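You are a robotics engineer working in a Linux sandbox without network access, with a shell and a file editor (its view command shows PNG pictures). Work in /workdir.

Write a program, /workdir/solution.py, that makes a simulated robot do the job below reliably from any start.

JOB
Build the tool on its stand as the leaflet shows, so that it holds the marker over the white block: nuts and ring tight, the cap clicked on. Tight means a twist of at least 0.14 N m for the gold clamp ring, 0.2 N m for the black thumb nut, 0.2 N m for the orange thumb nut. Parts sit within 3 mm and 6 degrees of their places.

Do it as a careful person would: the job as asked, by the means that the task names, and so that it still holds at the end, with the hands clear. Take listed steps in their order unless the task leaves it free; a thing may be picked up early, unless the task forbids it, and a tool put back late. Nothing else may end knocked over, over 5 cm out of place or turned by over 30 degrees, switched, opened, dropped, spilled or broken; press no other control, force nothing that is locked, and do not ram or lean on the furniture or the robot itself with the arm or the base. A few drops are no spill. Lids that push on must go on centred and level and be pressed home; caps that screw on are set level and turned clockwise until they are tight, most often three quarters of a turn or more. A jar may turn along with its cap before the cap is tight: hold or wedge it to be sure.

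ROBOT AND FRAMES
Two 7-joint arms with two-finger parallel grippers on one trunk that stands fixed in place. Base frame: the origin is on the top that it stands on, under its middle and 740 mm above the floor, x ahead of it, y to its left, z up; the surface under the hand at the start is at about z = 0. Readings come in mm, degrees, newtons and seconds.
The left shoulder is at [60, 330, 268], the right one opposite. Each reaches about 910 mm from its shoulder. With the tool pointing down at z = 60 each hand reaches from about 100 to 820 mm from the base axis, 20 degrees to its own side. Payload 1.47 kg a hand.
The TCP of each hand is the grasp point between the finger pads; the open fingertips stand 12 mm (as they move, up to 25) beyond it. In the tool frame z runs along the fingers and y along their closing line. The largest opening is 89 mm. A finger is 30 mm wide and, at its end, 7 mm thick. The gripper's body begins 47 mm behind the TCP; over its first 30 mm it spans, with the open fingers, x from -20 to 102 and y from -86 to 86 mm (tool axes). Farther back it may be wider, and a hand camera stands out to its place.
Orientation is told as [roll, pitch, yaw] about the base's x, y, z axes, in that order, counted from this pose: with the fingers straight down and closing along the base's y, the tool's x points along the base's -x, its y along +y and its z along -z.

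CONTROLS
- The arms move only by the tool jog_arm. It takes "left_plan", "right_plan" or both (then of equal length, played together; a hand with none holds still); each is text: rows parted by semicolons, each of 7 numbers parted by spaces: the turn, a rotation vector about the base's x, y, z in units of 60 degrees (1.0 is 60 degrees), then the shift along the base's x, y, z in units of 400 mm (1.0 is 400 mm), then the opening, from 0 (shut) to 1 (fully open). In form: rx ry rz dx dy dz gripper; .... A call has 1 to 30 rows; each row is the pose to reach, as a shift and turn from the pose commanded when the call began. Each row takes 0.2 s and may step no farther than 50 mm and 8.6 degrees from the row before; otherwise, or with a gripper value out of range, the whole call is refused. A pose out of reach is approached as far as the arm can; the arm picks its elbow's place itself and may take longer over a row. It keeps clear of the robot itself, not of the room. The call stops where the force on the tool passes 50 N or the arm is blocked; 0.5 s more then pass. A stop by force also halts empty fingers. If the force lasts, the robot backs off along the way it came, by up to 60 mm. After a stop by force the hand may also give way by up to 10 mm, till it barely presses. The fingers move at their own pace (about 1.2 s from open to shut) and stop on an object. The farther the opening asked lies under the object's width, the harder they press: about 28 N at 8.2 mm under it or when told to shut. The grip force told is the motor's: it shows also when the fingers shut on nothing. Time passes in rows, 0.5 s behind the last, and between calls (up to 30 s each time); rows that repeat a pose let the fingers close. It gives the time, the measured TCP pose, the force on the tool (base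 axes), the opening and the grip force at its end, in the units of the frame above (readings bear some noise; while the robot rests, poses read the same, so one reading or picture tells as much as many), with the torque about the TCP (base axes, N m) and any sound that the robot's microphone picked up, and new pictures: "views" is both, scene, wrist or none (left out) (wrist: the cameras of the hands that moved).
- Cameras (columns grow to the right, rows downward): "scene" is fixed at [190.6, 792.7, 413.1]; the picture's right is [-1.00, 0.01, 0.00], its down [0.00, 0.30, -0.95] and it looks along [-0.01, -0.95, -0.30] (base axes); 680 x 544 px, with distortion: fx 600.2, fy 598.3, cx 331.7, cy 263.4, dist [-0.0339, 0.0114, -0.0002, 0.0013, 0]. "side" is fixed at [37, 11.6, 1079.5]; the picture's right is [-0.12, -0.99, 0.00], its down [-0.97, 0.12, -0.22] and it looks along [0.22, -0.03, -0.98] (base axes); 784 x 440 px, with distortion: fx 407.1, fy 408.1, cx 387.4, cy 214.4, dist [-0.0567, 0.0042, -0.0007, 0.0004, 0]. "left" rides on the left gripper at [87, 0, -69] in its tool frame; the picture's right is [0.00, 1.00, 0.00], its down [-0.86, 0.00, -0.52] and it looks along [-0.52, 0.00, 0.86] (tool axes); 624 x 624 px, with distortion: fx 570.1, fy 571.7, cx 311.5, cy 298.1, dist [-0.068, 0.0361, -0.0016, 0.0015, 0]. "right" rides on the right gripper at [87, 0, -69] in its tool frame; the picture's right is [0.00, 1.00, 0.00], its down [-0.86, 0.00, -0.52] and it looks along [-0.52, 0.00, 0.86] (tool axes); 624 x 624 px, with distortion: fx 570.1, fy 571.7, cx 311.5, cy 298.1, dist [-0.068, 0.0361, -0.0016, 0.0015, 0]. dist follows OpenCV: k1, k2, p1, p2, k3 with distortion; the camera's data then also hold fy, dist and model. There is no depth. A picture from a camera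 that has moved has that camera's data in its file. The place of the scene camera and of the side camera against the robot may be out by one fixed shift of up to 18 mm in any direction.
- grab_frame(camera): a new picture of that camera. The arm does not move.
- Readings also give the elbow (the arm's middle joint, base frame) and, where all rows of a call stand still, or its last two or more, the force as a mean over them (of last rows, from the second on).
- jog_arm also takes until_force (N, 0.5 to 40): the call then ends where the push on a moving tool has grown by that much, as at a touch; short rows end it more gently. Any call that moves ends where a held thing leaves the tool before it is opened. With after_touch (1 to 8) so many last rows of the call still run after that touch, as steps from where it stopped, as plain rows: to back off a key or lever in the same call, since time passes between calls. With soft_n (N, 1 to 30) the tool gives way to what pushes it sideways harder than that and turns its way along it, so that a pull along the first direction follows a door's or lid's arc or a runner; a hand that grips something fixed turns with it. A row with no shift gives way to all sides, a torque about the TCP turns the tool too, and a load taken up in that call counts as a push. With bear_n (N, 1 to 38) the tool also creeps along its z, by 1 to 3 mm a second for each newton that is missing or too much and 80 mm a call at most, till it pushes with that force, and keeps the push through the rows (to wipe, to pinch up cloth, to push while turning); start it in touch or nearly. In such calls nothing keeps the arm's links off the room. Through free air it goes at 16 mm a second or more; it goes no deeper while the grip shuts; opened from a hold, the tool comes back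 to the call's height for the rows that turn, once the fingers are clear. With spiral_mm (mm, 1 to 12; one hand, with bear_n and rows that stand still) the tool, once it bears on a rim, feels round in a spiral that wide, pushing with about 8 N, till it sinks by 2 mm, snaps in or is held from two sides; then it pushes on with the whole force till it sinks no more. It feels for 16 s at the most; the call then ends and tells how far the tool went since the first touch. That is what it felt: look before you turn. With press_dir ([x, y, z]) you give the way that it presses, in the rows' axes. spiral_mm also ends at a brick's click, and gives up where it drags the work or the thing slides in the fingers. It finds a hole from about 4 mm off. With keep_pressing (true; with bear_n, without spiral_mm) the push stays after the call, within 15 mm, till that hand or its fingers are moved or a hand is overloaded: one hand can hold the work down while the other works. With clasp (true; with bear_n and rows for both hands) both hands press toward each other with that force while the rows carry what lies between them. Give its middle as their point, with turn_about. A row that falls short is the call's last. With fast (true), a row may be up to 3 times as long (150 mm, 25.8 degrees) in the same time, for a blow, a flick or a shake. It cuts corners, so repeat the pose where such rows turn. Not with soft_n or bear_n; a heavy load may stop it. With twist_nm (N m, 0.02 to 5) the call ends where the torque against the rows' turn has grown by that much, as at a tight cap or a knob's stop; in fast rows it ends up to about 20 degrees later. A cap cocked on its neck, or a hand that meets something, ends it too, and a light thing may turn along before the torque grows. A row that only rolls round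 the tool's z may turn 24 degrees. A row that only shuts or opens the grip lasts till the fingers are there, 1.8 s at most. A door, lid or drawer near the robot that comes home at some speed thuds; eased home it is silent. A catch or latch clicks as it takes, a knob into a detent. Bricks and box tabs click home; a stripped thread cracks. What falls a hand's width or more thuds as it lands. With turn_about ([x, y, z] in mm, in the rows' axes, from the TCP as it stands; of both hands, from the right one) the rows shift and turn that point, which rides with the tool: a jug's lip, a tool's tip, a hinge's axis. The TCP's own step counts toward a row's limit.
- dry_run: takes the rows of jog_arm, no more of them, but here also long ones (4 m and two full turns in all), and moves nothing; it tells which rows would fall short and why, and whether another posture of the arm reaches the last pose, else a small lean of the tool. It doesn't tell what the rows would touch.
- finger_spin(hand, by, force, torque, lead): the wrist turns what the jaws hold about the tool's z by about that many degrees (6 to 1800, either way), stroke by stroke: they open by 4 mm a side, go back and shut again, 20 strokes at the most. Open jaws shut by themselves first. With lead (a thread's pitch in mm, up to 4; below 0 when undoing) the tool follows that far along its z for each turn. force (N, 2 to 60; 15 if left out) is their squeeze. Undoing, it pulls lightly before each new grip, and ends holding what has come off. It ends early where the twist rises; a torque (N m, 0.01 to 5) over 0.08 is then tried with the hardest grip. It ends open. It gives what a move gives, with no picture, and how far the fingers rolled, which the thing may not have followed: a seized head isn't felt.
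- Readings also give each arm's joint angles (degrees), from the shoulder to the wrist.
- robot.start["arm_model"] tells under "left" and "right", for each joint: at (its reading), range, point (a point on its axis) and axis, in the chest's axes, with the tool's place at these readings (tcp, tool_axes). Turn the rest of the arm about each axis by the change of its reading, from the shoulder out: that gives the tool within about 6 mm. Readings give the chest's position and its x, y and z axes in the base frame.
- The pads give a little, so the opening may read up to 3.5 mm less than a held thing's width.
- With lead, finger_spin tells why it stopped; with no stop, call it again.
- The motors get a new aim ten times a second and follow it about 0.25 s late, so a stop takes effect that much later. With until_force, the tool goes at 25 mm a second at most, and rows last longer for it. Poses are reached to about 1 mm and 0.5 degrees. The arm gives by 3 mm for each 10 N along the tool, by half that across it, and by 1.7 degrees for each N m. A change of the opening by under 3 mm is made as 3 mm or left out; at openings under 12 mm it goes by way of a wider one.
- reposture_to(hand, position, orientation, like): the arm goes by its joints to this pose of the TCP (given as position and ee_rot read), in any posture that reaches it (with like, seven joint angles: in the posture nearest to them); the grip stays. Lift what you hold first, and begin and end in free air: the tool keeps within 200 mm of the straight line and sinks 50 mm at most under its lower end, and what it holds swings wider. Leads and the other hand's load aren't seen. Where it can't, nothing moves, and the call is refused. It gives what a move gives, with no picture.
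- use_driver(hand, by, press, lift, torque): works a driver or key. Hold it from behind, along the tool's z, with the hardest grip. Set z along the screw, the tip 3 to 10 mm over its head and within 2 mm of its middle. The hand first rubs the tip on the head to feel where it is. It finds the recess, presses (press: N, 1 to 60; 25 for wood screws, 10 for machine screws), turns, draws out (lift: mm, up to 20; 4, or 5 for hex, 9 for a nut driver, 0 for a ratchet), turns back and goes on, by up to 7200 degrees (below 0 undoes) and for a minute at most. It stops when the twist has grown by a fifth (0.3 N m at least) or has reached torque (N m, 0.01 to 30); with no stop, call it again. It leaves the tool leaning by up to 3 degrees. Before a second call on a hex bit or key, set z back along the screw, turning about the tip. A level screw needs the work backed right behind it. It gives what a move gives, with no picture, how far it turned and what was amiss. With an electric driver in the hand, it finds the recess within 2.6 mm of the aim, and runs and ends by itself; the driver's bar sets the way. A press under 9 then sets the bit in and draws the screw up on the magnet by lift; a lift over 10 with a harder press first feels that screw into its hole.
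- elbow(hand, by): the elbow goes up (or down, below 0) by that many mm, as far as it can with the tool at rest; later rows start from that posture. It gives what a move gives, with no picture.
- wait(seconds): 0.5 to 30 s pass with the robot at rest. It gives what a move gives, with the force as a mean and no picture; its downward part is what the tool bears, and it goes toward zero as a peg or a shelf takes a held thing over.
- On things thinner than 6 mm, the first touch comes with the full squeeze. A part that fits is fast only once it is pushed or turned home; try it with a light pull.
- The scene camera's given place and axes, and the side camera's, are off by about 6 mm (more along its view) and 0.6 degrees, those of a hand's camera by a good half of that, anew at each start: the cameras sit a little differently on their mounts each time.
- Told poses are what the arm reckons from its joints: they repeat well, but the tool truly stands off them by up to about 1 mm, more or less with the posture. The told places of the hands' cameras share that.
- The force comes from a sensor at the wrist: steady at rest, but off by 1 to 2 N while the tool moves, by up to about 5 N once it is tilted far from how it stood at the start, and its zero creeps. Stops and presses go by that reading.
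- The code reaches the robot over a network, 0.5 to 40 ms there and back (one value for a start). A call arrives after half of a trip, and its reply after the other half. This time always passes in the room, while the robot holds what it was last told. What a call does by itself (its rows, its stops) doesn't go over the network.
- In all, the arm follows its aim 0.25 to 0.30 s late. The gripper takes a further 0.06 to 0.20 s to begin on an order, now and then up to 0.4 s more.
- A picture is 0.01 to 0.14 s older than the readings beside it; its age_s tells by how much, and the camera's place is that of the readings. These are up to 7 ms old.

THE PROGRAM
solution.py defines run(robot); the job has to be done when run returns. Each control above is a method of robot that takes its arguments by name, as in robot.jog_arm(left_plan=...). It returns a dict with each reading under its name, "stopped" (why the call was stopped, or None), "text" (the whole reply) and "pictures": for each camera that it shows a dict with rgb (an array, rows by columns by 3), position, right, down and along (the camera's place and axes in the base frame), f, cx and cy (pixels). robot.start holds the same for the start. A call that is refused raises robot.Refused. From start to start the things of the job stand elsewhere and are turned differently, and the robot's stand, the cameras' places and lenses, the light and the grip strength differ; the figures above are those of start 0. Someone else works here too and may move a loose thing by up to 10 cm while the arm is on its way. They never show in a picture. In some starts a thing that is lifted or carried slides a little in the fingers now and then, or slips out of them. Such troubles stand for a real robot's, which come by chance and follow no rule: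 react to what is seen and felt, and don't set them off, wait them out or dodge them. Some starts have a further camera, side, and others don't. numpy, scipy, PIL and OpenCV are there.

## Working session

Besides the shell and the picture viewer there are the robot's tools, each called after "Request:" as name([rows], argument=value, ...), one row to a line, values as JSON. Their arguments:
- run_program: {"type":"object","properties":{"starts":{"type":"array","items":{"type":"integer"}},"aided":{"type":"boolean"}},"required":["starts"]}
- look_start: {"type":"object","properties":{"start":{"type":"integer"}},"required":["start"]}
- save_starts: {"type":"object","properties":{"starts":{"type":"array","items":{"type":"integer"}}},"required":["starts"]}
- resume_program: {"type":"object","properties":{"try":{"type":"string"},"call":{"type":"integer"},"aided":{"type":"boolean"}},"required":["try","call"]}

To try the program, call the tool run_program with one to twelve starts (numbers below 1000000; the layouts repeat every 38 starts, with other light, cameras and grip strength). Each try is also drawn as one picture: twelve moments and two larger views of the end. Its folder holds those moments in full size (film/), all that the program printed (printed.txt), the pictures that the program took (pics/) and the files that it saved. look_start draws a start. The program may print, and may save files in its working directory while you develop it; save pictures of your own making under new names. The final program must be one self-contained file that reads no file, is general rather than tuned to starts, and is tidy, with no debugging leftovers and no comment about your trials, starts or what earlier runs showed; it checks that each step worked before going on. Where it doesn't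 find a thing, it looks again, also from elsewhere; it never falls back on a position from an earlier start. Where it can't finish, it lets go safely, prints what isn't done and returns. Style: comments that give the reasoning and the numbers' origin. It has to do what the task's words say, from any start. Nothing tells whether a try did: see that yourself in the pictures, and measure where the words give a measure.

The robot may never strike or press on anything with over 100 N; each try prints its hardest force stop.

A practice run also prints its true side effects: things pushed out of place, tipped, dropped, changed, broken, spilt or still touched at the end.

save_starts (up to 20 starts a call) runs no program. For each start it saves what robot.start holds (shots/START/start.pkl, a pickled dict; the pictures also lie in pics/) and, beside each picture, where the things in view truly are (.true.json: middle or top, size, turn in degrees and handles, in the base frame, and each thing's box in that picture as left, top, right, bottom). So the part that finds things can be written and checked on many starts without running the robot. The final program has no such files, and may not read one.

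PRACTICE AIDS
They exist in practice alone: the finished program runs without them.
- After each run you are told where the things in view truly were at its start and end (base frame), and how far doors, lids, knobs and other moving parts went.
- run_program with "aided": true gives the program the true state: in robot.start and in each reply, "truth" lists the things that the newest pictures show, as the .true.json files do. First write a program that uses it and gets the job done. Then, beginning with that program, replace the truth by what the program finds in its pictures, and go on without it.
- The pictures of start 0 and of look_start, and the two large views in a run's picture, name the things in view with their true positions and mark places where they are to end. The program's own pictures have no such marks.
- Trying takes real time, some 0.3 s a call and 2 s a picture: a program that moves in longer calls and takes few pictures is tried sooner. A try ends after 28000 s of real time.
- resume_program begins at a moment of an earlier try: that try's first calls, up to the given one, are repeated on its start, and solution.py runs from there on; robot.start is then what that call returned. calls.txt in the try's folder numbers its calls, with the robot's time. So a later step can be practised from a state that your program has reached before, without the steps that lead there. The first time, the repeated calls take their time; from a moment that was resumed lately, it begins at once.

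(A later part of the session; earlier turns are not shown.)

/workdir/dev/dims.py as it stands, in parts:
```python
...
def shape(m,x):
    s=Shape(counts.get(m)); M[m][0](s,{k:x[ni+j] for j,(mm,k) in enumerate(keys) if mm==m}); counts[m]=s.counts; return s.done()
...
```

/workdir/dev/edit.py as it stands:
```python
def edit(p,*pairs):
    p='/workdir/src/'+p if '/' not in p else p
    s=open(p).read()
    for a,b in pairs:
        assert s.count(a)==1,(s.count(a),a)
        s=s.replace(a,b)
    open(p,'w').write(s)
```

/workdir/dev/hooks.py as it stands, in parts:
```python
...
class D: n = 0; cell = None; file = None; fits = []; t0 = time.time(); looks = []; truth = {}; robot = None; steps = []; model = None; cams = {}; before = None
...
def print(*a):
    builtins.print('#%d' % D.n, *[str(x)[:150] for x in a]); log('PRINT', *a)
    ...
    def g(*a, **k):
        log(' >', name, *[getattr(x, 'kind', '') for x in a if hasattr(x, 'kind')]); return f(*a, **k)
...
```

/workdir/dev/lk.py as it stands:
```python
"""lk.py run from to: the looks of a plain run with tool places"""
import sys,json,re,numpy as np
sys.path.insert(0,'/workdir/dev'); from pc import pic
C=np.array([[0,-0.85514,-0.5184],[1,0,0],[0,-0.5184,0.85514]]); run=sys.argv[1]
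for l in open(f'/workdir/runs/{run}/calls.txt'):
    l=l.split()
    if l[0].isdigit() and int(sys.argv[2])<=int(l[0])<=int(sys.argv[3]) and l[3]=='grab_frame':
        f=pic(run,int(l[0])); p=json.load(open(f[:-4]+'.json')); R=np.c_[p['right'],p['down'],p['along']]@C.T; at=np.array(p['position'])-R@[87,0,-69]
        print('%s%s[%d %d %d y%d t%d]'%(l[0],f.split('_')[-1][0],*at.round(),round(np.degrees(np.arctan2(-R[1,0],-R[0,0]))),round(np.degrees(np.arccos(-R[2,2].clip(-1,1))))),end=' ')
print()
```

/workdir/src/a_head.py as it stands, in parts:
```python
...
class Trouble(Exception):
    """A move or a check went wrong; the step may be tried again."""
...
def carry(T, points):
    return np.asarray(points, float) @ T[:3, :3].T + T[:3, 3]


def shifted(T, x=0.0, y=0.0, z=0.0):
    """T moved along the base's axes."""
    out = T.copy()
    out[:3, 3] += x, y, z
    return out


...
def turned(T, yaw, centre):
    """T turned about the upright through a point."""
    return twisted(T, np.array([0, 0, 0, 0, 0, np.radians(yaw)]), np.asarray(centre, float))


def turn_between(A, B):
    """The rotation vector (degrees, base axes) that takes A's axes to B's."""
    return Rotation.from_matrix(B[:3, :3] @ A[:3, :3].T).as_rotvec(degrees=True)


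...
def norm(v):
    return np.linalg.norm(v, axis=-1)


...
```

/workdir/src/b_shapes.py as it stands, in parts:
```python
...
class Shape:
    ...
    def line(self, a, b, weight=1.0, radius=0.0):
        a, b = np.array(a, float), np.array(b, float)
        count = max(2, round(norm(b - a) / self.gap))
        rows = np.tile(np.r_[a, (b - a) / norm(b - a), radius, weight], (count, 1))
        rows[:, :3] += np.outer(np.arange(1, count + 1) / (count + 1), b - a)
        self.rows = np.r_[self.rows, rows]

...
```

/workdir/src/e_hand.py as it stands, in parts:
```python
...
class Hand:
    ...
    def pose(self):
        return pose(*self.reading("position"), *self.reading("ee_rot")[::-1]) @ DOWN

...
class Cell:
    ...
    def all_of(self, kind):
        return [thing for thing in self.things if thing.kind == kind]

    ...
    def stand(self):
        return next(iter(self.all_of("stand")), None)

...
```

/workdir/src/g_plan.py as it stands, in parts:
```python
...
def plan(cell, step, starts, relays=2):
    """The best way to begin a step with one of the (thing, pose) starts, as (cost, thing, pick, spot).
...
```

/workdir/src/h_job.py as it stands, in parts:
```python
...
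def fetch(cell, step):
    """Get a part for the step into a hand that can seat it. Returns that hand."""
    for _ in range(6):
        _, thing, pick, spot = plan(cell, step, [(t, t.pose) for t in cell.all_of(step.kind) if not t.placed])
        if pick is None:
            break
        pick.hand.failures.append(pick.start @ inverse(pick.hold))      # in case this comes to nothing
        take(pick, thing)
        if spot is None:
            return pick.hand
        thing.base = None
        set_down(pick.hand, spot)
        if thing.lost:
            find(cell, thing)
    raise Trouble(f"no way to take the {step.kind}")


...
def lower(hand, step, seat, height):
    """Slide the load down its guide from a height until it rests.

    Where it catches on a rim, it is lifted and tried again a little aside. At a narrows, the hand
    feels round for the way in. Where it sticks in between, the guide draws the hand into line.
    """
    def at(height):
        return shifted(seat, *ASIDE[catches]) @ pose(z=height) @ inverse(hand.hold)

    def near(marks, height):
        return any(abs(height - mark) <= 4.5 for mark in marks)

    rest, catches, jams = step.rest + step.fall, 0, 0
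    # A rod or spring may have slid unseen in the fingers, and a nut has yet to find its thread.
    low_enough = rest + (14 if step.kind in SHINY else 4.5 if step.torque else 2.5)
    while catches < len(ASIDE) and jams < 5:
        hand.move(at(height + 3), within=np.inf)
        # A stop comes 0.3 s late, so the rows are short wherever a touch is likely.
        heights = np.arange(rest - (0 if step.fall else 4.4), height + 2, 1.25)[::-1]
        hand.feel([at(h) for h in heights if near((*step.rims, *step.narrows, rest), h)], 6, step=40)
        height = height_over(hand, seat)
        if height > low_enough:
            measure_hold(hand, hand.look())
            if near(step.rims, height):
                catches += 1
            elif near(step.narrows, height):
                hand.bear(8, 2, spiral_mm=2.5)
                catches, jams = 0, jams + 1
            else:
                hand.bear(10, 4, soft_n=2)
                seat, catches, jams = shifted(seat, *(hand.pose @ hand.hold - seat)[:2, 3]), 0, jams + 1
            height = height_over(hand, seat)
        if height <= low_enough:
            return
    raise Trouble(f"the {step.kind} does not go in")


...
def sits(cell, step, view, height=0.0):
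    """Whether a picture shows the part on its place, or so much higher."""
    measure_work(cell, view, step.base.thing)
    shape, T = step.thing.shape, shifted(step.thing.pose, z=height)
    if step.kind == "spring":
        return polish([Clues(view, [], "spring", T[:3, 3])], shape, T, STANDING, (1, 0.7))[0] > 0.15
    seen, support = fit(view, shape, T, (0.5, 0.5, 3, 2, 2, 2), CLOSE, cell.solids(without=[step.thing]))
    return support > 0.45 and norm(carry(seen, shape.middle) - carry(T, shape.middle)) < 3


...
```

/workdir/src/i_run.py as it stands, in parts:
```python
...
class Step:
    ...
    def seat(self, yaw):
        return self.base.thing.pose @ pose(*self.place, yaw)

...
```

```bash
cd /workdir; cat runs/046_*/log.txt | grep "fit sits" | python -c "
import sys,re,collections,numpy as np
D=collections.defaultdict(list)
for l in sys.stdin:
    m=re.match(r'\s*fit sits (.*) sup ([\d.]+) d \[(.*?)\] \[(.*?)\]',l); D[m[1]].append([float(m[2])]+[float(x) for x in m[4].split()])
for k,v in D.items():
    v=np.array(v); g=v[v[:,0]>.45]; print(k,len(v),len(g),'min sup',v[:,0].min(),'max tilt',np.hypot(g[:,1],g[:,2]).max().round(1),'max yaw',np.abs(g[:,3]).max())
"; cat dev/r1.py; cat dev/mk.py; sed -n '/^def mount_shape/,/^def post_shape/p' src/b_shapes.py; python dev/lk.py 050_start85 55 190;python dev/lk.py 050_start92 60 200
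```

```text
mount 12 12 min sup 0.79 max tilt 0.7 max yaw 1.55
block 12 12 min sup 0.72 max tilt 2.4 max yaw 0.64
post 24 24 min sup 0.74 max tilt 0.9 max yaw 1.06
body 12 12 min sup 0.64 max tilt 2.7 max yaw 0.6
black nut 24 24 min sup 0.79 max tilt 1.3 max yaw 0.1
carriage 12 12 min sup 0.87 max tilt 0.6 max yaw 1.1
plate 12 12 min sup 0.91 max tilt 3.1 max yaw 0.6
orange nut 12 12 min sup 0.85 max tilt 0.6 max yaw 0.08
ring 12 12 min sup 0.54 max tilt 2.3 max yaw 0.08

def run(robot):
    steps = []; D.robot = robot; D.done = 0
    try:
        if STATE:
            cell, steps = restore(robot, pickle.loads(base64.b64decode(STATE)))
        else:
            cell = Cell(robot); Survey(cell).run()
            steps = leaflet(cell.stand)
            for t in cell.things: log(t.kind, P(t.pose), 'LOST' * t.lost)
        D.steps = steps
        for k, step in list(enumerate(steps))[D.done:LAST]:
            snapshot(cell, steps, k); log('STEP', k, step.kind, 'at call', D.n)
            do_step(cell, step); D.done = k + 1
        print('built')
    except Exception as e:
        log(traceback.format_exc()); print('ENDED at step %d' % D.done, repr(e))
    if steps: snapshot(cell, steps, 'end')
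    for h in cell.hands:
        log(h.side, h.mount[:3, 3], turn_between(np.eye(4), h.mount))
        if D.done == 17: cell.make_way(h)
"""mk.py runner [last] [state.pkl]"""
import sys,glob,base64,ast,pickle
src=''.join(open(f).read() for f in sorted(glob.glob('/workdir/src/[a-y]_*.py')))+open('/workdir/dev/hooks.py').read()
last=int(sys.argv[2]) if len(sys.argv)>2 else 99
st=base64.b64encode(open(sys.argv[3],'rb').read()).decode() if len(sys.argv)>3 else ''
if st: print('resume at call',pickle.load(open(sys.argv[3],'rb'))['n'])
src+=f'\nLAST={last}\nSTATE={st!r}\n'+open('/workdir/dev/'+sys.argv[1]).read()
ast.parse(src); open('/workdir/solution.py','w').write(src)
def mount_shape():
    s = Shape()
    s.cylinder(0, 0, 27.8, 0, 9.9, top=0.5, foot=0.5)
    s.cylinder(0, 0, 24.5, 20, 24.3, foot=0)
    s.box(-11.05, 11.05, -8.05, 8.05, 24.3, 33.2, foot=0.5)          # the key for the block
    return s


def block_shape():
    """Its ends slope, and its top is a wave across the width; two stripes lie near the +x end."""
    s = Shape(2)
    profile = [(-27, 30.2), (-20, 32.2), (-13.5, 35.2), (-7, 38.2), (0, 40.2), (7, 40.2),
               (13.5, 38.9), (20, 37.5), (27, 37)]
    ends = [np.array([(sign * (45 - 0.255 * z), y, z) for y, z in [(-27, 0)] + profile + [(27, 0)]])
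            for sign in (-1, 1)]
    for end in ends:
        for k in range(len(end) - 1):
            s.line(end[k], end[k + 1], 1.0 if k in (0, len(end) - 2) else 0.3)
        s.line(end[0], end[-1], 0.6)
    for k in (0, 1, -2, -1):
        s.line(ends[0][k], ends[1][k], 0.6 if k in (0, -1) else 1.0)
    s.corners.append(np.concatenate([end[[0, 1, 6, -2, -1]] for end in ends]))
    return s


def post_shape():
58r[179 -533 150 y163 t0] 60r[179 -534 66 y164 t0] 64r[179 -533 35 y164 t0] 69r[240 -185 120 y90 t0] 72r[240 -185 81 y90 t0] 75r[242 -186 81 y90 t0] 78r[241 -184 79 y90 t0] 81r[239 -185 81 y90 t1] 84r[239 -185 81 y90 t0] 87r[240 -188 81 y90 t0] 90r[241 -188 80 y90 t0] 93r[243 -185 81 y90 t0] 96r[243 -185 81 y90 t0] 99r[241 -183 80 y90 t0] 102r[241 -182 81 y90 t1] 105r[238 -183 81 y90 t0] 108r[238 -184 81 y90 t0] 111r[237 -185 81 y90 t0] 114r[238 -188 81 y90 t0] 117r[238 -188 81 y90 t0] 120r[240 -188 81 y90 t1] 123r[242 -189 81 y90 t0] 126r[243 -187 81 y90 t0] 131r[179 -534 149 y164 t0] 138r[180 -534 149 y-16 t1] 140r[180 -534 65 y-16 t0] 144r[181 -534 34 y-16 t1] 149r[240 -186 120 y-90 t0] 154r[241 -184 140 y-90 t1] 160l[344 16 188 y29 t0] 162l[345 17 105 y29 t0] 166l[344 16 73 y29 t0] 169l[240 1 220 y90 t0] 174l[240 1 241 y90 t0] 177l[263 90 188 y-146 t0] 179l[264 91 105 y-146 t0] 183l[264 90 74 y-146 t0] 186l[240 -54 221 y90 t0] 
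64r[319 -484 140 y-165 t1] 66r[319 -484 58 y-165 t0] 70r[319 -484 25 y-165 t0] 74r[289 -149 83 y135 t0] 77r[289 -149 43 y135 t0] 80r[291 -148 44 y135 t0] 83r[290 -147 44 y135 t0] 86r[288 -147 44 y135 t0] 89r[288 -149 43 y135 t1] 94r[287 -150 104 y135 t0] 99r[131 -528 150 y-78 t0] 101r[133 -528 66 y-77 t0] 105r[132 -528 35 y-77 t0] 110r[288 -150 121 y-90 t0] 113r[289 -150 80 y-90 t1] 116r[291 -150 81 y-90 t1] 119r[289 -149 81 y-90 t1] 122r[288 -150 79 y-90 t1] 125r[287 -149 81 y-91 t0] 128r[287 -152 80 y-90 t1] 131r[290 -152 81 y-90 t1] 134r[292 -150 81 y-90 t1] 137r[292 -148 81 y-90 t1] 140r[291 -148 81 y-91 t1] 143r[289 -147 81 y-90 t1] 146r[288 -148 81 y-90 t1] 149r[286 -149 81 y-90 t1] 152r[285 -150 81 y-90 t1] 155r[287 -152 81 y-90 t1] 158r[287 -153 80 y-90 t1] 161r[289 -153 81 y-90 t1] 164r[291 -153 81 y-90 t1] 167r[291 -152 81 y-90 t1] 172r[133 -530 150 y-76 t1] 179r[132 -528 150 y103 t0] 181r[132 -528 66 y103 t0] 185r[132 -528 35 y103 t0] 190r[288 -149 121 y91 t0] 195r[288 -149 141 y90 t1] 
```

```bash
cd /workdir; cat > /tmp/e.py <<'EOF'
import sys; sys.path.insert(0,'dev')
from edit import edit
edit('src/h_job.py', ('''    """Get a part for the step into a hand that can seat it. Returns that hand."""
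    for _ in range(6):
        _, thing, pick, spot = plan(cell, step, [(t, t.pose) for t in cell.all_of(step.kind) if not t.placed])
''','''    """Get a part for the step into a hand that can seat it. Returns that hand. Of two, one that blocks the place goes first."""
    for _ in range(6):
        loose = [(t, t.pose) for t in cell.all_of(step.kind) if not t.placed]
        _, thing, pick, spot = plan(cell, step, [(t, T) for t, T in loose if norm((T - step.seat(0))[:2, 3]) < 15] or loose)
'''),
('''    return support > 0.45 and norm(carry(seen, shape.middle) - carry(T, shape.middle)) < 3
''','''    # A post that has dropped onto its stud may stand askew; the turn is measured to 1.5 degrees.
    return support > 0.45 and norm(carry(seen, shape.middle) - carry(T, shape.middle)) < 3 and abs(turn_between(T, seen)[2]) < 3
'''),
('''    feels round for the way in. Where it sticks in between, the guide draws the hand into line.
''','''    feels round for the way in. Where it sticks in between, or has sunk into the rim's 2 mm chamfer,
    the guide draws the hand into line.
'''),
('''    rest, catches, jams = step.rest + step.fall, 0, 0
''','''    rest, catches, jams, caught = step.rest + step.fall, 0, 0, []
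'''),
('''            if near(step.rims, height):
                catches += 1
''','''            if near(step.rims, height) and not any(1.4 < before - height < 4.5 for before in caught):
                catches, caught = catches + 1, caught + [height]
'''),
('''                seat, catches, jams = shifted(seat, *(hand.pose @ hand.hold - seat)[:2, 3]), 0, jams + 1
''','''                seat, catches, jams, caught = shifted(seat, *(hand.pose @ hand.hold - seat)[:2, 3]), 0, jams + 1, []
'''))
EOF
python /tmp/e.py; (cat <<'EOF'
_lower = lower
TW = []
def lower(hand, step, seat, height):
    if step.kind == 'post' and not hasattr(step, 'twisted'):
        step.twisted = 1
        if not TW: TW.extend([(5, -40), (-20, 8), (35, -4), (-10, 22)][int(abs(hand.cell.stand.pose[1, 3] + hand.cell.all_of('rack')[0].pose[1, 3]) / 7) % 4])
        a = TW.pop(0); print('twist', a)
        _lower(hand, step, turned(seat, a, seat[:3, 3]), height)
        thing, hand.load = hand.load, None
        thing.pose, thing.lost = hand.pose @ hand.hold @ pose(z=40, yaw=-a), True
        raise Trouble('the post slipped (staged)')
    _lower(hand, step, seat, height)
EOF
cat dev/r1.py) > dev/r3.py; python dev/mk.py r3.py 4; awk 'length>140' src/*.py
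```

```text
(no output)
```

Request:
run_program(starts=[85,92,90,81])

```text
start 85: the program ran to its end; ended at 911 s after 428 calls; force stops 0; side effects: none; picture: runs/051_start85/film.png
truly, at the start (base frame, mm): block mount middle [39.0, -118.0, 17.0], turned 42.0 degrees; white sample block middle [193.0, -539.0, 21.0], turned -16.0 degrees; profile post middle [264.0, 90.0, 38.0], turned 124.0 degrees; profile post middle [344.0, 16.0, 38.0], turned 119.0 degrees; tool body middle [103.0, 123.0, 54.0], turned 77.0 degrees; guide rod middle [377.0, -294.0, 52.0], turned -93.0 degrees; coil spring middle [375.0, -368.0, 37.0], turned -93.0 degrees; guide rod middle [375.0, -334.0, 52.0], turned -93.0 degrees; coil spring middle [373.0, -403.0, 37.0], turned -93.0 degrees; marker carriage middle [515.0, -372.0, 18.0], turned -94.0 degrees; green spring plate middle [252.0, -382.0, 6.0], turned 80.0 degrees; tracing marker middle [370.0, -478.0, 84.0], turned -93.0 degrees; black thumb nut middle [377.0, -143.0, 8.0], turned 47.0 degrees; black thumb nut middle [97.0, -35.0, 8.0], turned -55.0 degrees; orange thumb nut middle [391.0, 153.0, 8.0], turned -116.0 degrees; gold clamp ring middle [313.0, -605.0, 8.0], turned -49.0 degrees
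truly, at the end (base frame, mm): block mount middle [240.0, -200.0, 29.0], turned -89.0 degrees; white sample block middle [240.0, -200.0, 57.0], turned -89.0 degrees; profile post middle [240.0, 0.0, 50.0], turned 0.0 degrees; profile post middle [240.0, -55.0, 50.0], turned 75.0 degrees; tool body middle [103.0, 123.0, 54.0], turned 77.0 degrees; guide rod middle [377.0, -294.0, 52.0], turned -93.0 degrees; coil spring middle [375.0, -368.0, 37.0], turned -93.0 degrees; guide rod middle [375.0, -334.0, 52.0], turned -93.0 degrees; coil spring middle [373.0, -403.0, 37.0], turned -93.0 degrees; marker carriage middle [515.0, -372.0, 18.0], turned -94.0 degrees; green spring plate middle [252.0, -382.0, 6.0], turned 80.0 degrees; tracing marker middle [370.0, -478.0, 84.0], turned -93.0 degrees; black thumb nut middle [377.0, -143.0, 8.0], turned 47.0 degrees; black thumb nut middle [97.0, -35.0, 8.0], turned -55.0 degrees; orange thumb nut middle [391.0, 153.0, 8.0], turned -116.0 degrees; gold clamp ring middle [313.0, -605.0, 8.0], turned -49.0 degrees
#42 the mount is not where it was
#53 found mount [75.6 -208.6 0.0 y45.1 t0.0]
#143 twist -10
#145 the post slipped (staged)
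#188 found post [240.1 -0.1 12.0 y81.6 t0.0]
#198 the post slipped out of the fingers
#209 found post [240.3 0.1 12.0 y-59.2 t0.0]
#219 the post slipped out of the fingers
#228 found post [239.9 -0.2 12.0 y-114.4 t0.0]
#270 the post has moved
#283 twist 22
#291 the post slipped (staged)
#327 found post [240.7 -55.0 12.0 y-65.6 t0.0]
#341 the post slipped out of the fingers
#428 ENDED at step 3 Trouble("the post can't be found")

start 92: the program ran to its end; ended at 833 s after 376 calls; force stops 0; side effects: none; picture: runs/051_start92/film.png
truly, at the start (base frame, mm): block mount middle [153.0, -189.0, 17.0], turned 89.0 degrees; white sample block middle [133.0, -529.0, 21.0], turned -77.0 degrees; profile post middle [413.0, 291.0, 38.0], turned 62.0 degrees; profile post middle [387.0, 130.0, 38.0], turned 72.0 degrees; tool body middle [130.0, 67.0, 54.0], turned -94.0 degrees; guide rod middle [430.0, -187.0, 52.0], turned -85.0 degrees; coil spring middle [437.0, -261.0, 37.0], turned -85.0 degrees; guide rod middle [433.0, -227.0, 52.0], turned -85.0 degrees; coil spring middle [440.0, -296.0, 37.0], turned -85.0 degrees; marker carriage middle [269.0, -300.0, 18.0], turned 79.0 degrees; green spring plate middle [178.0, -332.0, 6.0], turned 90.0 degrees; tracing marker middle [446.0, -371.0, 84.0], turned -85.0 degrees; black thumb nut middle [264.0, 177.0, 8.0], turned 4.0 degrees; black thumb nut middle [370.0, -64.0, 8.0], turned 36.0 degrees; orange thumb nut middle [316.0, 296.0, 8.0], turned -130.0 degrees; gold clamp ring middle [462.0, -511.0, 8.0], turned -161.0 degrees
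truly, at the end (base frame, mm): block mount middle [290.0, -150.0, 29.0], turned 90.0 degrees; white sample block middle [290.0, -150.0, 57.0], turned -90.0 degrees; profile post middle [290.0, 50.0, 50.0], turned 91.0 degrees; profile post middle [290.0, -5.0, 50.0], turned -176.0 degrees; tool body middle [130.0, 67.0, 54.0], turned -94.0 degrees; guide rod middle [430.0, -187.0, 52.0], turned -85.0 degrees; coil spring middle [437.0, -261.0, 37.0], turned -85.0 degrees; guide rod middle [433.0, -227.0, 52.0], turned -85.0 degrees; coil spring middle [440.0, -296.0, 37.0], turned -85.0 degrees; marker carriage middle [269.0, -300.0, 18.0], turned 79.0 degrees; green spring plate middle [178.0, -332.0, 6.0], turned 90.0 degrees; tracing marker middle [446.0, -371.0, 84.0], turned -85.0 degrees; black thumb nut middle [264.0, 177.0, 8.0], turned 4.0 degrees; black thumb nut middle [370.0, -64.0, 8.0], turned 36.0 degrees; orange thumb nut middle [316.0, 296.0, 8.0], turned -130.0 degrees; gold clamp ring middle [462.0, -511.0, 8.0], turned -161.0 degrees
#142 twist -20
#144 the post slipped (staged)
#159 found post [290.4 50.2 12.0 y70.2 t0.0]
#169 the post slipped out of the fingers
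#178 found post [289.3 49.2 12.0 y24.9 t0.0]
#188 the post slipped out of the fingers
#203 found post [289.8 49.8 12.0 y78.8 t0.0]
#230 found post [422.9 145.9 0.0 y59.8 t0.0]
#262 twist 8
#264 the post slipped (staged)
#285 found post [289.8 -4.3 12.0 y98.1 t0.0]
#300 the post slipped out of the fingers
#376 ENDED at step 3 Trouble("the post can't be found")

start 90: the program ran to its end; ended at 589 s after 269 calls; force stops 0; side effects: none; picture: runs/051_start90/film.png
truly, at the start (base frame, mm): block mount middle [152.0, 5.0, 17.0], turned 80.0 degrees; white sample block middle [253.0, -234.0, 21.0], turned -114.0 degrees; profile post middle [162.0, 137.0, 38.0], turned -144.0 degrees; profile post middle [404.0, 344.0, 38.0], turned -34.0 degrees; tool body middle [413.0, 179.0, 54.0], turned 77.0 degrees; guide rod middle [365.0, -166.0, 52.0], turned -78.0 degrees; coil spring middle [382.0, -238.0, 37.0], turned -78.0 degrees; guide rod middle [374.0, -205.0, 52.0], turned -78.0 degrees; coil spring middle [390.0, -272.0, 37.0], turned -78.0 degrees; marker carriage middle [160.0, -129.0, 18.0], turned 157.0 degrees; green spring plate middle [610.0, -171.0, 6.0], turned -125.0 degrees; tracing marker middle [405.0, -346.0, 84.0], turned -78.0 degrees; black thumb nut middle [133.0, 74.0, 8.0], turned 93.0 degrees; black thumb nut middle [212.0, 89.0, 8.0], turned -5.0 degrees; orange thumb nut middle [145.0, 259.0, 8.0], turned -86.0 degrees; gold clamp ring middle [265.0, -386.0, 8.0], turned 22.0 degrees
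truly, at the end (base frame, mm): block mount middle [290.0, -50.0, 29.0], turned -90.0 degrees; white sample block middle [290.0, -50.0, 57.0], turned -89.0 degrees; profile post middle [290.0, 150.0, 50.0], turned -90.0 degrees; profile post middle [290.0, 95.0, 50.0], turned -68.0 degrees; tool body middle [413.0, 179.0, 54.0], turned 77.0 degrees; guide rod middle [365.0, -166.0, 52.0], turned -78.0 degrees; coil spring middle [382.0, -238.0, 37.0], turned -78.0 degrees; guide rod middle [374.0, -205.0, 52.0], turned -78.0 degrees; coil spring middle [390.0, -272.0, 37.0], turned -78.0 degrees; marker carriage middle [160.0, -129.0, 18.0], turned 157.0 degrees; green spring plate middle [610.0, -171.0, 6.0], turned -125.0 degrees; tracing marker middle [405.0, -346.0, 84.0], turned -78.0 degrees; black thumb nut middle [133.0, 74.0, 8.0], turned 93.0 degrees; black thumb nut middle [212.0, 89.0, 8.0], turned -5.0 degrees; orange thumb nut middle [145.0, 259.0, 8.0], turned -86.0 degrees; red pen cap middle [397.0, -308.0, 45.0], turned -78.0 degrees
#106 twist -10
#108 the post slipped (staged)
#123 found post [290.3 150.3 12.0 y-9.4 t0.0]
#150 the post has moved
#180 twist 22
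#182 the post slipped (staged)
#269 ENDED at step 3 Trouble("the post can't be found")

start 81: the program ran to its end; ended at 626 s after 288 calls; force stops 0; side effects: none; picture: runs/051_start81/film.png
truly, at the start (base frame, mm): block mount middle [301.0, -388.0, 17.0], turned -68.0 degrees; white sample block middle [410.0, -519.0, 21.0], turned -76.0 degrees; profile post middle [295.0, 245.0, 38.0], turned 55.0 degrees; profile post middle [459.0, -104.0, 38.0], turned 1.0 degrees; tool body middle [134.0, 147.0, 54.0], turned -73.0 degrees; guide rod middle [424.0, -238.0, 52.0], turned -88.0 degrees; coil spring middle [428.0, -312.0, 37.0], turned -88.0 degrees; guide rod middle [426.0, -278.0, 52.0], turned -88.0 degrees; coil spring middle [430.0, -347.0, 37.0], turned -88.0 degrees; marker carriage middle [430.0, -7.0, 18.0], turned -170.0 degrees; green spring plate middle [442.0, -167.0, 6.0], turned 118.0 degrees; tracing marker middle [432.0, -422.0, 84.0], turned -88.0 degrees; black thumb nut middle [471.0, 119.0, 8.0], turned 31.0 degrees; black thumb nut middle [336.0, 152.0, 8.0], turned 108.0 degrees; orange thumb nut middle [457.0, 227.0, 8.0], turned -93.0 degrees; gold clamp ring middle [191.0, -489.0, 8.0], turned 120.0 degrees
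truly, at the end (base frame, mm): block mount middle [290.0, -150.0, 29.0], turned -90.0 degrees; white sample block middle [289.0, -150.0, 57.0], turned -90.0 degrees; profile post middle [290.0, -5.0, 50.0], turned 140.0 degrees; profile post middle [291.0, 49.0, 50.0], turned 0.0 degrees; tool body middle [134.0, 147.0, 54.0], turned -73.0 degrees; guide rod middle [424.0, -238.0, 52.0], turned -88.0 degrees; coil spring middle [428.0, -312.0, 37.0], turned -88.0 degrees; guide rod middle [426.0, -278.0, 52.0], turned -88.0 degrees; coil spring middle [430.0, -347.0, 37.0], turned -88.0 degrees; marker carriage middle [430.0, -7.0, 18.0], turned -170.0 degrees; green spring plate middle [442.0, -167.0, 6.0], turned 118.0 degrees; tracing marker middle [432.0, -422.0, 84.0], turned -88.0 degrees; black thumb nut middle [471.0, 119.0, 8.0], turned 31.0 degrees; black thumb nut middle [336.0, 152.0, 8.0], turned 108.0 degrees; orange thumb nut middle [457.0, 227.0, 8.0], turned -93.0 degrees; gold clamp ring middle [191.0, -489.0, 8.0], turned 120.0 degrees
#124 twist 5
#126 the post slipped (staged)
#141 found post [290.8 49.8 12.0 y5.5 t0.0]
#165 the post has moved
#195 twist -40
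#197 the post slipped (staged)
#288 ENDED at step 3 Trouble("the post can't be found")
```

```bash
cd /workdir && ls src dev runs | head -120 && wc -l src/*.py && cat src/h_job.py
```

```text
dev:
ba.py
base.py
build.sh
dims.npy
dims.py
dims_v1.npy
drops.py
e1.py
e10.py
e11.py
e12.py
e13.py
e14.py
e2.py
e3.py
e4.py
e5.py
e6.py
e7.py
e8.py
e9.py
edit.py
fake.py
fing.py
grip.py
hooks.py
l.sh
layouts.pkl
layouts.py
leaf.py
lg.sh
lib.py
lk.py
mc.py
mc2.py
mk.py
mont.py
pc.py
r1.py
r2.py
r3.py
room.py
s1.py
sf.py
show.py
sv.py
sv2.py
t1.py
t10.py
t11.py
t12.py
t13.py
t14.py
t15.py
t16.py
t17.py
t18.py
t19.py
t2.py
t20.py
t21.py
t22.py
t23.py
t24.py
t25.py
t26.py
t27.py
t28.py
t3.py
t30.py
t31.py
t32.py
t33.py
t34.py
t35.py
t36.py
t37.py
t38.py
t39.py
t4.py
t40.py
t41.py
t42.py
t43.py
t44.py
t45.py
t46.py
t47.py
t48.py
t49.py
t5.py
t50.py
t51.py
t52.py
t53.py
t6.py
t7.py
t8.py
t9.py
tri.py
vis0.py

runs:
003_start0
004_start0
005_start0
006_start0
006_start15
006_start21
006_start23
007_start0
008_start0
009_start0
010_start0
011_start0
012_start0
013_start0
014_start0
015_start0
   131 src/a_head.py
   360 src/b_shapes.py
   361 src/c_vision.py
   202 src/c_wander.py
   109 src/d_arm.py
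   401 src/e_hand.py
   224 src/f_survey.py
   136 src/f_tfind.py
   295 src/g_plan.py
   388 src/h_job.py
   124 src/i_run.py
  2731 total


# ---------------------------------------------------------------- taking a part and putting it down

SHINY = ("rod", "spring")       # their glints mislead a close fit
CLOSE = (10, 6, 4, 3, 2, 2)     # reaches for a fit from close by
UP = (0.0, 0.0, 1.0)


def measure_hold(hand, view):
    """Follow the load's sliding in the fingers. The model's own errors drop out, as only the change counts.

    One picture hardly tells down from aside, and a part slides the way that it is pulled; so
    down is tried first, and any other way must fit clearly better.
    """
    def slid_by(slides):
        return max((fit(view, thing.shape, shifted(view.tool @ hand.seen, z=-slide), (0.03, 0.03, 3, 0.03, 0.03, 0.03))
                    for slide in slides), key=lambda f: f[1])

    thing = hand.load
    if hand.seen is not None:
        T, support = slid_by((0, 3, 6))
        if support < 0.3:       # a long slide needs more proof, as a slender part's sides fit at any height
            far = slid_by(range(9, 28, 3))
            T, support = far if far[1] > 0.45 else (T, support)
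        free, free_support = fit(view, thing.shape, T, (1.5, 0.5, 0.1, 0.3, 1, 1), CLOSE, axes=view.tool)
        if max(support, free_support) > 0.35:
            seen = inverse(view.tool) @ (free if free_support > support + 0.05 else T)
            hand.hold, hand.seen = seen @ inverse(hand.seen) @ hand.hold, seen
    thing.pose = view.tool @ hand.hold


def come_in(pick, thing):
    """Bring the open fingers round a part. It is measured from afar, and again with the fingertips just over it."""
    hand, cell = pick.hand, pick.hand.cell
    T = pick.start @ inverse(pick.hold)
    joints = way_in(Surroundings(hand, [thing], later=True), T, pick.opening)[1]
    hand.travel(backed(T, APPROACH), joints, opening=pick.opening)
    hand.enter(-T[:3, 2])
    just_over = fingertip(pick.opening) - carry(pick.hold, thing.shape.skin)[:, 2].min() + 6
    for least in (0.5, 0.3)[:1 if thing.base else 2]:
        relocate(cell, hand.look(), thing, least)
        if not alike(thing.pose, pick.start, 10, 10):
            raise Trouble(f"the {thing.kind} has moved")
        T = thing.pose @ inverse(pick.hold)
        hand.move(backed(T, just_over))
    if hand.feel([shifted(T, z=3 * pick.grazing)], 8):
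        raise Trouble(f"the fingers met something on the way to the {thing.kind}")
    if pick.grazing:
        # The floor is felt, as a millimetre matters here. The fingertips come forward as they shut.
        touched = hand.feel([shifted(T, z=-4)], 3, step=0.7)
        hand.move(shifted(hand.aim, z=0.7 + max(fingertip(pick.width) - fingertip(pick.opening), 0)) if touched else T)
        thing.pose = shifted(thing.pose, z=hand.pose[2, 3] - T[2, 3])


def take(pick, thing):
    hand = pick.hand
    hand.cell.make_way(hand)
    hand.pick, thing.pose = pick, pick.start
    come_in(pick, thing)
    hand.set_fingers(0)
    if not -4.5 < hand.width - pick.width < 3:
        thing.lost = True
        raise Trouble(f"the fingers closed to {hand.width:.0f} mm on the {thing.kind}")
    # The pads have centred the part and turned it square, and it still rests where it did.
    hand.pick = pick._replace(start=thing.pose)
    hand.load, hand.held, hand.hold, hand.seen = thing, hand.width, inverse(hand.pose) @ thing.pose, None
    hand.hold[1, 3] = pick.hold[1, 3]
    if thing.kind not in SHINY:
        view, others = hand.look(), hand.cell.solids(without=[thing])
        lean = 0.01 if abs(wrap(tilt_of(thing.pose), 90)) < 1 else 2
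        T, support = fit(view, thing.shape, view.tool @ hand.hold, (1, 1, 0.01, lean, lean, 1), CLOSE, others)
        hand.hold = inverse(view.tool) @ T if support > 0.4 else hand.hold
        T, support = fit(view, thing.shape, view.tool @ hand.hold, (1.5, 0.5, 0.1, 0.3, 1, 1), others=others, axes=view.tool)
        hand.seen = inverse(view.tool) @ T if support > 0.4 else None
    hand.leave()


def let_go(hand, opening, farther=0.0):
    hand.load = None
    hand.set_fingers(opening)
    hand.leave(farther)


def set_down(hand, spot):
    """Leave the load at a pose, on the table or where it was taken; a touch tells when it is down."""
    thing = hand.load
    T = shifted(spot @ inverse(hand.hold), z=max(1 - lowest(hand_boxes(hand.width)[:2], spot @ inverse(hand.hold)), 0))
    hand.travel(backed(T, APPROACH), way_in(Surroundings(hand, later=True), T, hand.pick.opening)[1])
    hand.enter(-T[:3, 2])
    before = hand.hold
    measure_hold(hand, hand.look())
    T = T @ before @ inverse(hand.hold)
    over = shifted(T, z=6)
    hand.move(backed(over, 40))
    if not hand.feel([over], 6):
        hand.feel([shifted(T, z=-5)], 3, step=1)
    thing.pose = come_to_rest(thing.shape, shifted(spot, *(hand.pose @ hand.hold - spot)[:2, 3]))
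    # It must be sought anew if it has some way to fall, or if it is a broad part that was turned over.
    thing.lost = (hand.pose @ hand.hold)[2, 3] > spot[2, 3] + 7 or thing.kind in BROAD and hand.pick.halfway is not None
    let_go(hand, hand.pick.opening)


def fetch(cell, step):
    """Get a part for the step into a hand that can seat it. Returns that hand. Of two, one that blocks the place goes first."""
    for _ in range(6):
        loose = [(t, t.pose) for t in cell.all_of(step.kind) if not t.placed]
        _, thing, pick, spot = plan(cell, step, [(t, T) for t, T in loose if norm((T - step.seat(0))[:2, 3]) < 15] or loose)
        if pick is None:
            break
        pick.hand.failures.append(pick.start @ inverse(pick.hold))      # in case this comes to nothing
        take(pick, thing)
        if spot is None:
            return pick.hand
        thing.base = None
        set_down(pick.hand, spot)
        if thing.lost:
            find(cell, thing)
    raise Trouble(f"no way to take the {step.kind}")


# ---------------------------------------------------------------- working at the stand

def measure_work(cell, view, part):
    """Measure the stand with all that is on it, which takes out the arm's own error in this posture.

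    Heights are better known than seen. The part that matters next has some play of its own, so it
    is then measured by itself; a start to one side, where a twist may have dragged it, must fit clearly better.
    """
    stand, work = cell.stand, [t for t in cell.known() if t.placed]
    cell.move(stand, fit(view, stand.shape, stand.pose, (1.5, 1.5, 0.01, 0.01, 0.01, 0.3), (8, 5, 3, 2),
                         cell.solids(without=[stand] + work), riders=[(t.shape, t.pose) for t in work if t.kind != "spring"])[0])
    if part is not stand:
        free = 0.5, 0.5, 0.01, 0.05, 0.05, 0.01 if part.kind in ROUND else 0.5
        fits = [fit(view, part.shape, shifted(part.pose, *aside * stand.pose[:3, 1]), free, (8, 5, 3, 2), cell.solids(without=[part]))
                for aside in (0, -1.5, 1.5)]
        cell.move(part, fits[np.argmax([support for _, support in fits] + np.array([0.1, 0, 0]))][0])


def go_over(hands, step, holds, opening):
    """Bring the best of the hands over the step's place, and look. Returns the hand, its hold, the yaw and the view."""
    options = [(*best_seat(Surroundings(hand, [step.thing], later=True), step, hold, opening), hand, hold)
               for hand in hands for hold in holds]
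    # A hand that is parked has a long way to come.
    _, yaw, joints, hand, hold = min(options, key=lambda o: o[0] + norm(o[3].pose[:2, 3] - step.seat(0)[:2, 3]) / 250)
    if yaw is None:
        raise Trouble(f"no room for a hand at the place of the {step.kind}")
    T = shifted(step.seat(yaw), z=step.fall) @ inverse(hold)
    step.tried = hand, T
    hand.cell.make_way(hand)
    hand.travel(shifted(T, z=step.entry + VIEW_GAP), joints, opening=None if hand.load else opening)
    hand.enter(UP)
    return hand, hold, yaw, hand.look()


def height_over(hand, seat):
    return (inverse(seat) @ hand.pose @ hand.hold)[2, 3]


# A hole's chamfer draws a part in from about 1.3 mm off; these shifts leave no gap out to 4 mm.
ASIDE = np.r_[[(0, 0, 0)], hoop(1.6, 0, 6), hoop(3.1, 0, 12)]


def lower(hand, step, seat, height):
    """Slide the load down its guide from a height until it rests.

    Where it catches on a rim, it is lifted and tried again a little aside. At a narrows, the hand
    feels round for the way in. Where it sticks in between, or has sunk into the rim's 2 mm chamfer,
    the guide draws the hand into line.
    """
    def at(height):
        return shifted(seat, *ASIDE[catches]) @ pose(z=height) @ inverse(hand.hold)

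    def near(marks, height):
        return any(abs(height - mark) <= 4.5 for mark in marks)

    rest, catches, jams, caught = step.rest + step.fall, 0, 0, []
    # A rod or spring may have slid unseen in the fingers, and a nut has yet to find its thread.
    low_enough = rest + (14 if step.kind in SHINY else 4.5 if step.torque else 2.5)
    while catches < len(ASIDE) and jams < 5:
        hand.move(at(height + 3), within=np.inf)
        # A stop comes 0.3 s late, so the rows are short wherever a touch is likely.
        heights = np.arange(rest - (0 if step.fall else 4.4), height + 2, 1.25)[::-1]
        hand.feel([at(h) for h in heights if near((*step.rims, *step.narrows, rest), h)], 6, step=40)
        height = height_over(hand, seat)
        if height > low_enough:
            measure_hold(hand, hand.look())
            if near(step.rims, height) and not any(1.4 < before - height < 4.5 for before in caught):
                catches, caught = catches + 1, caught + [height]
            elif near(step.narrows, height):
                hand.bear(8, 2, spiral_mm=2.5)
                catches, jams = 0, jams + 1
            else:
                hand.bear(10, 4, soft_n=2)
                seat, catches, jams, caught = shifted(seat, *(hand.pose @ hand.hold - seat)[:2, 3]), 0, jams + 1, []
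            height = height_over(hand, seat)
        if height <= low_enough:
            return
    raise Trouble(f"the {step.kind} does not go in")


def swing(hand, T, thing):
    """Room to roll the hand about an upright tool pose: the turn to the start of a stroke, and the stroke (degrees)."""
    around, boxes = Surroundings(hand, [thing]), swept(hand_boxes(GRIPS[thing.kind][0].width + RELEASE), 10)
    least, ends = min(around.gap(boxes, T) - 0.5, 4), []
    sense = hand.arm.axes[6] @ hand.arm.home[:3, 2]     # the two arms' last joints count in opposite ways
    for way in (-5, 5):
        turn = 0
        while (abs(turn) < 180 and abs(hand.joints[6] - sense * (turn + way)) < 168
               and around.gap(boxes, turned(T, turn + way, T[:3, 3])) >= least):
            turn += way
        ends.append(turn)
    stroke = min(ends[1] - ends[0], 180)
    if stroke < 20:
        raise Trouble(f"no room to turn the {thing.kind}")
    return np.clip(stroke / 2, ends[0] + stroke, ends[1]), stroke


def rolled_from(hand, T):
    """How far the hand has rolled clockwise from the tool pose T."""
    return (yaw_of(T) - yaw_of(hand.pose) + 90) % 360 - 90


def regrip(hand, T, width):
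    """Open, roll back to the tool pose T, and grip again. A row that only rolls may turn by 24 degrees."""
    angle = rolled_from(hand, T)
    rows = [hand.aim] + [T @ pose(yaw=left) for left in np.linspace(angle, 0, int(abs(angle) / 23) + 2)]
    hand.jog([(P, width + RELEASE) for P in rows] + [(T, 0)])


def start_thread(hand, step, seat, height):
    """Set a nut on its thread and turn it under a light push, until it holds against a pull."""
    begin, stroke = swing(hand, seat @ inverse(hand.hold), hand.load)
    seat, zero = turned(seat, begin, seat[:3, 3]), hand.reading("force")[2]
    for again in range(5):
        lower(hand, step, seat, height)
        if again or height_over(hand, seat) > step.rest + 1.3:
            hand.bear(8, 2, spiral_mm=3)
        hand.roll(stroke, 12, bear_n=5)
        level, height = hand.pose, height_over(hand, seat)
        # A stud holds back at once; the ring's holder rides on the springs and takes the longer lift.
        for lift in (2.5, 6):
            hand.move(shifted(level, z=lift), 2, np.inf)
            if zero - hand.reading("force")[2] > 2:
                hand.move(level)
                step.turned = stroke
                return
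        hand.roll(-stroke, 12)
    raise Trouble(f"the {step.kind} does not take its thread")


def install(hand, step):
    """Put the load on its place and let go."""
    opening = hand.pick.width + RELEASE
    _, _, yaw, view = go_over([hand], step, [hand.hold], opening)
    measure_hold(hand, view)
    measure_work(hand.cell, view, step.base.thing)
    (start_thread if step.torque else lower)(hand, step, step.seat(yaw), step.entry + 7)
    step.note(hand.load, yaw)
    let_go(hand, opening, 20)


def reach(cell, step, holds, opening, part=None):
    """Bring an empty hand over a part that is on its place. Returns the hand and the tool pose for the hold."""
    hand, hold, yaw, view = go_over(cell.hands, step, holds, opening)
    measure_work(cell, view, part or step.base.thing)
    return hand, step.thing.pose @ pose(yaw=yaw) @ inverse(hold)


def enclose(hand, T):
    """Go down to T with open fingers."""
    hand.move(shifted(T, z=25))
    if hand.feel([T], 8):
        raise Trouble("the fingers met something at the stand")


def tighten(cell, step):
    """Run a nut down stroke by stroke; once it is snug, go on by 3 degrees at a time and read the twist at rest.

    The threads advance 1 mm a turn. The twist is taken to 1.6 times what is asked, as a reading may be 0.05 N m off.
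    A weak grip slips before that, with a peak of the twist every 30 degrees. Then three readings must
    reach what is asked, and brisk strokes, in which the pads hold a little more, give the margin.
    """
    thing, grip = step.thing, GRIPS[step.kind][0]
    hand, T = reach(cell, step, [hold_of(grip, 0)], grip.width + RELEASE)
    begin, stroke = swing(hand, T, thing)
    T = turned(T, begin, T[:3, 3])
    enclose(hand, shifted(T, z=max(step.rest - step.turned / 360, 0)))
    zero, twists = hand.reading("torque")[2], []

    def new_grip():
        regrip(hand, shifted(T, z=max(step.rest - step.turned / 360, 0)), grip.width)
        if abs(hand.width - grip.width) > 4:
            step.undo()
            raise Trouble(f"the {step.kind} is not on its thread")

    def reached(share, count=1):
        return sum(twist >= share * step.torque for twist in twists) >= count

    while not reached(1.6) and len(twists) < 40 and step.turned < 360 * (step.rest + 4):
        new_grip()
        if twists:
            while not reached(1.6) and rolled_from(hand, T) < min(stroke, 60) - 3:
                hand.roll(3, 1.5)
                twists.append(hand.reading("torque")[2] - zero)
            twists = twists if max(twists[-10:]) > 0.09 else []
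        else:       # fast while it surely has 2 mm left to go
            pace = 24 if step.turned + stroke < 360 * (step.rest - 2) else 8
            twists = [0.1] if hand.roll(stroke, pace, twist_nm=0.1) else []
        step.turned += rolled_from(hand, T)
    step.turned = 360 * step.rest
    for _ in range(0 if reached(1.6) else 3):
        new_grip()
        hand.roll(min(stroke, 96), 24)
    let_go(hand, grip.width + RELEASE, 20)
    if not (reached(1.6) or reached(1.05, 3)):
        raise Trouble(f"the {step.kind} does not get tight")


def press_home(cell, step):
    """Press on a slender part's top with shut fingers; the height at which it stops tells that it is in.

    The cap is pressed harder and harder until it is heard to snap on.
    """
    top = step.thing.shape.edges[:, 2].max()
    hand, T = reach(cell, step, [inverse(tool_pose((0, 0, top + fingertip(0)), 0))], 0)
    if not hand.feel([shifted(T, z=12)], 5, step=5):
        hand.feel([shifted(T, z=-6)], 4, step=1)
    for force in step.presses if -5 < hand.pose[2, 3] - T[2, 3] < 15 else ():
        if not any("snap" in sound for sound in cell.sounds[step.begun:]):
            hand.bear(force, 8)
    height = hand.pose[2, 3] - T[2, 3]
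    hand.leave()
    if abs(height) > 3:
        step.undo()
        raise Trouble(f"the top of the {step.kind} is {height:.0f} mm off")
    if step.kind == "cap" and not any("snap" in sound for sound in cell.sounds[step.begun:]):
        raise Trouble("the cap has not clicked")


def sits(cell, step, view, height=0.0):
    """Whether a picture shows the part on its place, or so much higher."""
    measure_work(cell, view, step.base.thing)
    shape, T = step.thing.shape, shifted(step.thing.pose, z=height)
    if step.kind == "spring":
        return polish([Clues(view, [], "spring", T[:3, 3])], shape, T, STANDING, (1, 0.7))[0] > 0.15
    seen, support = fit(view, shape, T, (0.5, 0.5, 3, 2, 2, 2), CLOSE, cell.solids(without=[step.thing]))
    # A post that has dropped onto its stud may stand askew; the turn is measured to 1.5 degrees.
    return support > 0.45 and norm(carry(seen, shape.middle) - carry(T, shape.middle)) < 3 and abs(turn_between(T, seen)[2]) < 3


def check(cell, step):
    """Look at the part from where the hand is; if that leaves a doubt, from three more sides."""
    hand = step.tried[0]
    if not (sits(cell, step, hand.look()) or any(sits(cell, step, view) for view in look_round([hand], step.thing.middle))):
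        step.undo()
        raise Trouble(f"the {step.kind} does not show on its place")


def stayed(cell, step, thing):
    """Whether a part that was lost over its place has ended up on it."""
    if step.thing or thing.kind != step.kind or norm(thing.pose[:2, 3] - step.seat(0)[:2, 3]) > 10:
        return False
    step.note(thing, min(step.yaws, key=lambda yaw: norm(turn_between(step.seat(yaw), thing.pose))))
    views = look_round(cell.hands, thing.middle)
    if max(sum(sits(cell, step, view, height) for view in views) for height in {0, step.rest}) <= len(views) / 2:
        step.undo()
    return thing.placed


def true_up(cell, step):
    """Tightening the first nut drags the body round within the play of its holes, which would take the marker
    aside by up to 3 mm. While one nut alone holds the body, it can still be swung back by its column."""
    body, width = step.thing, 24
    for _ in range(4):
        hand, T = reach(cell, step, [inverse(tool_pose((COLUMN_STUD, 0, 94), yaw)) for yaw in ACROSS], width + RELEASE, body)
        # The aim is past the line, as the ring will drag the carriage back within its own play of 2 mm.
        error = 1 - carry(inverse(cell.stand.pose) @ body.pose, (CARRIAGE_AT + HOLDER, 0, 0))[1]
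        if abs(error) < 0.8:
            break
        enclose(hand, T)
        hand.set_fingers(0)
        # The column is two thirds as far from the nut as the marker is; the arm gives by 1.7 mm.
        shift = (error * 2 / 3 + 1.7 * np.sign(error)) * cell.stand.pose[:3, 1]
        hand.jog([(P, 0) for P in hand.rows([shifted(hand.aim, *shift)], 1)])
        let_go(hand, width + RELEASE)
    if hand.way_out:
        hand.leave()
```

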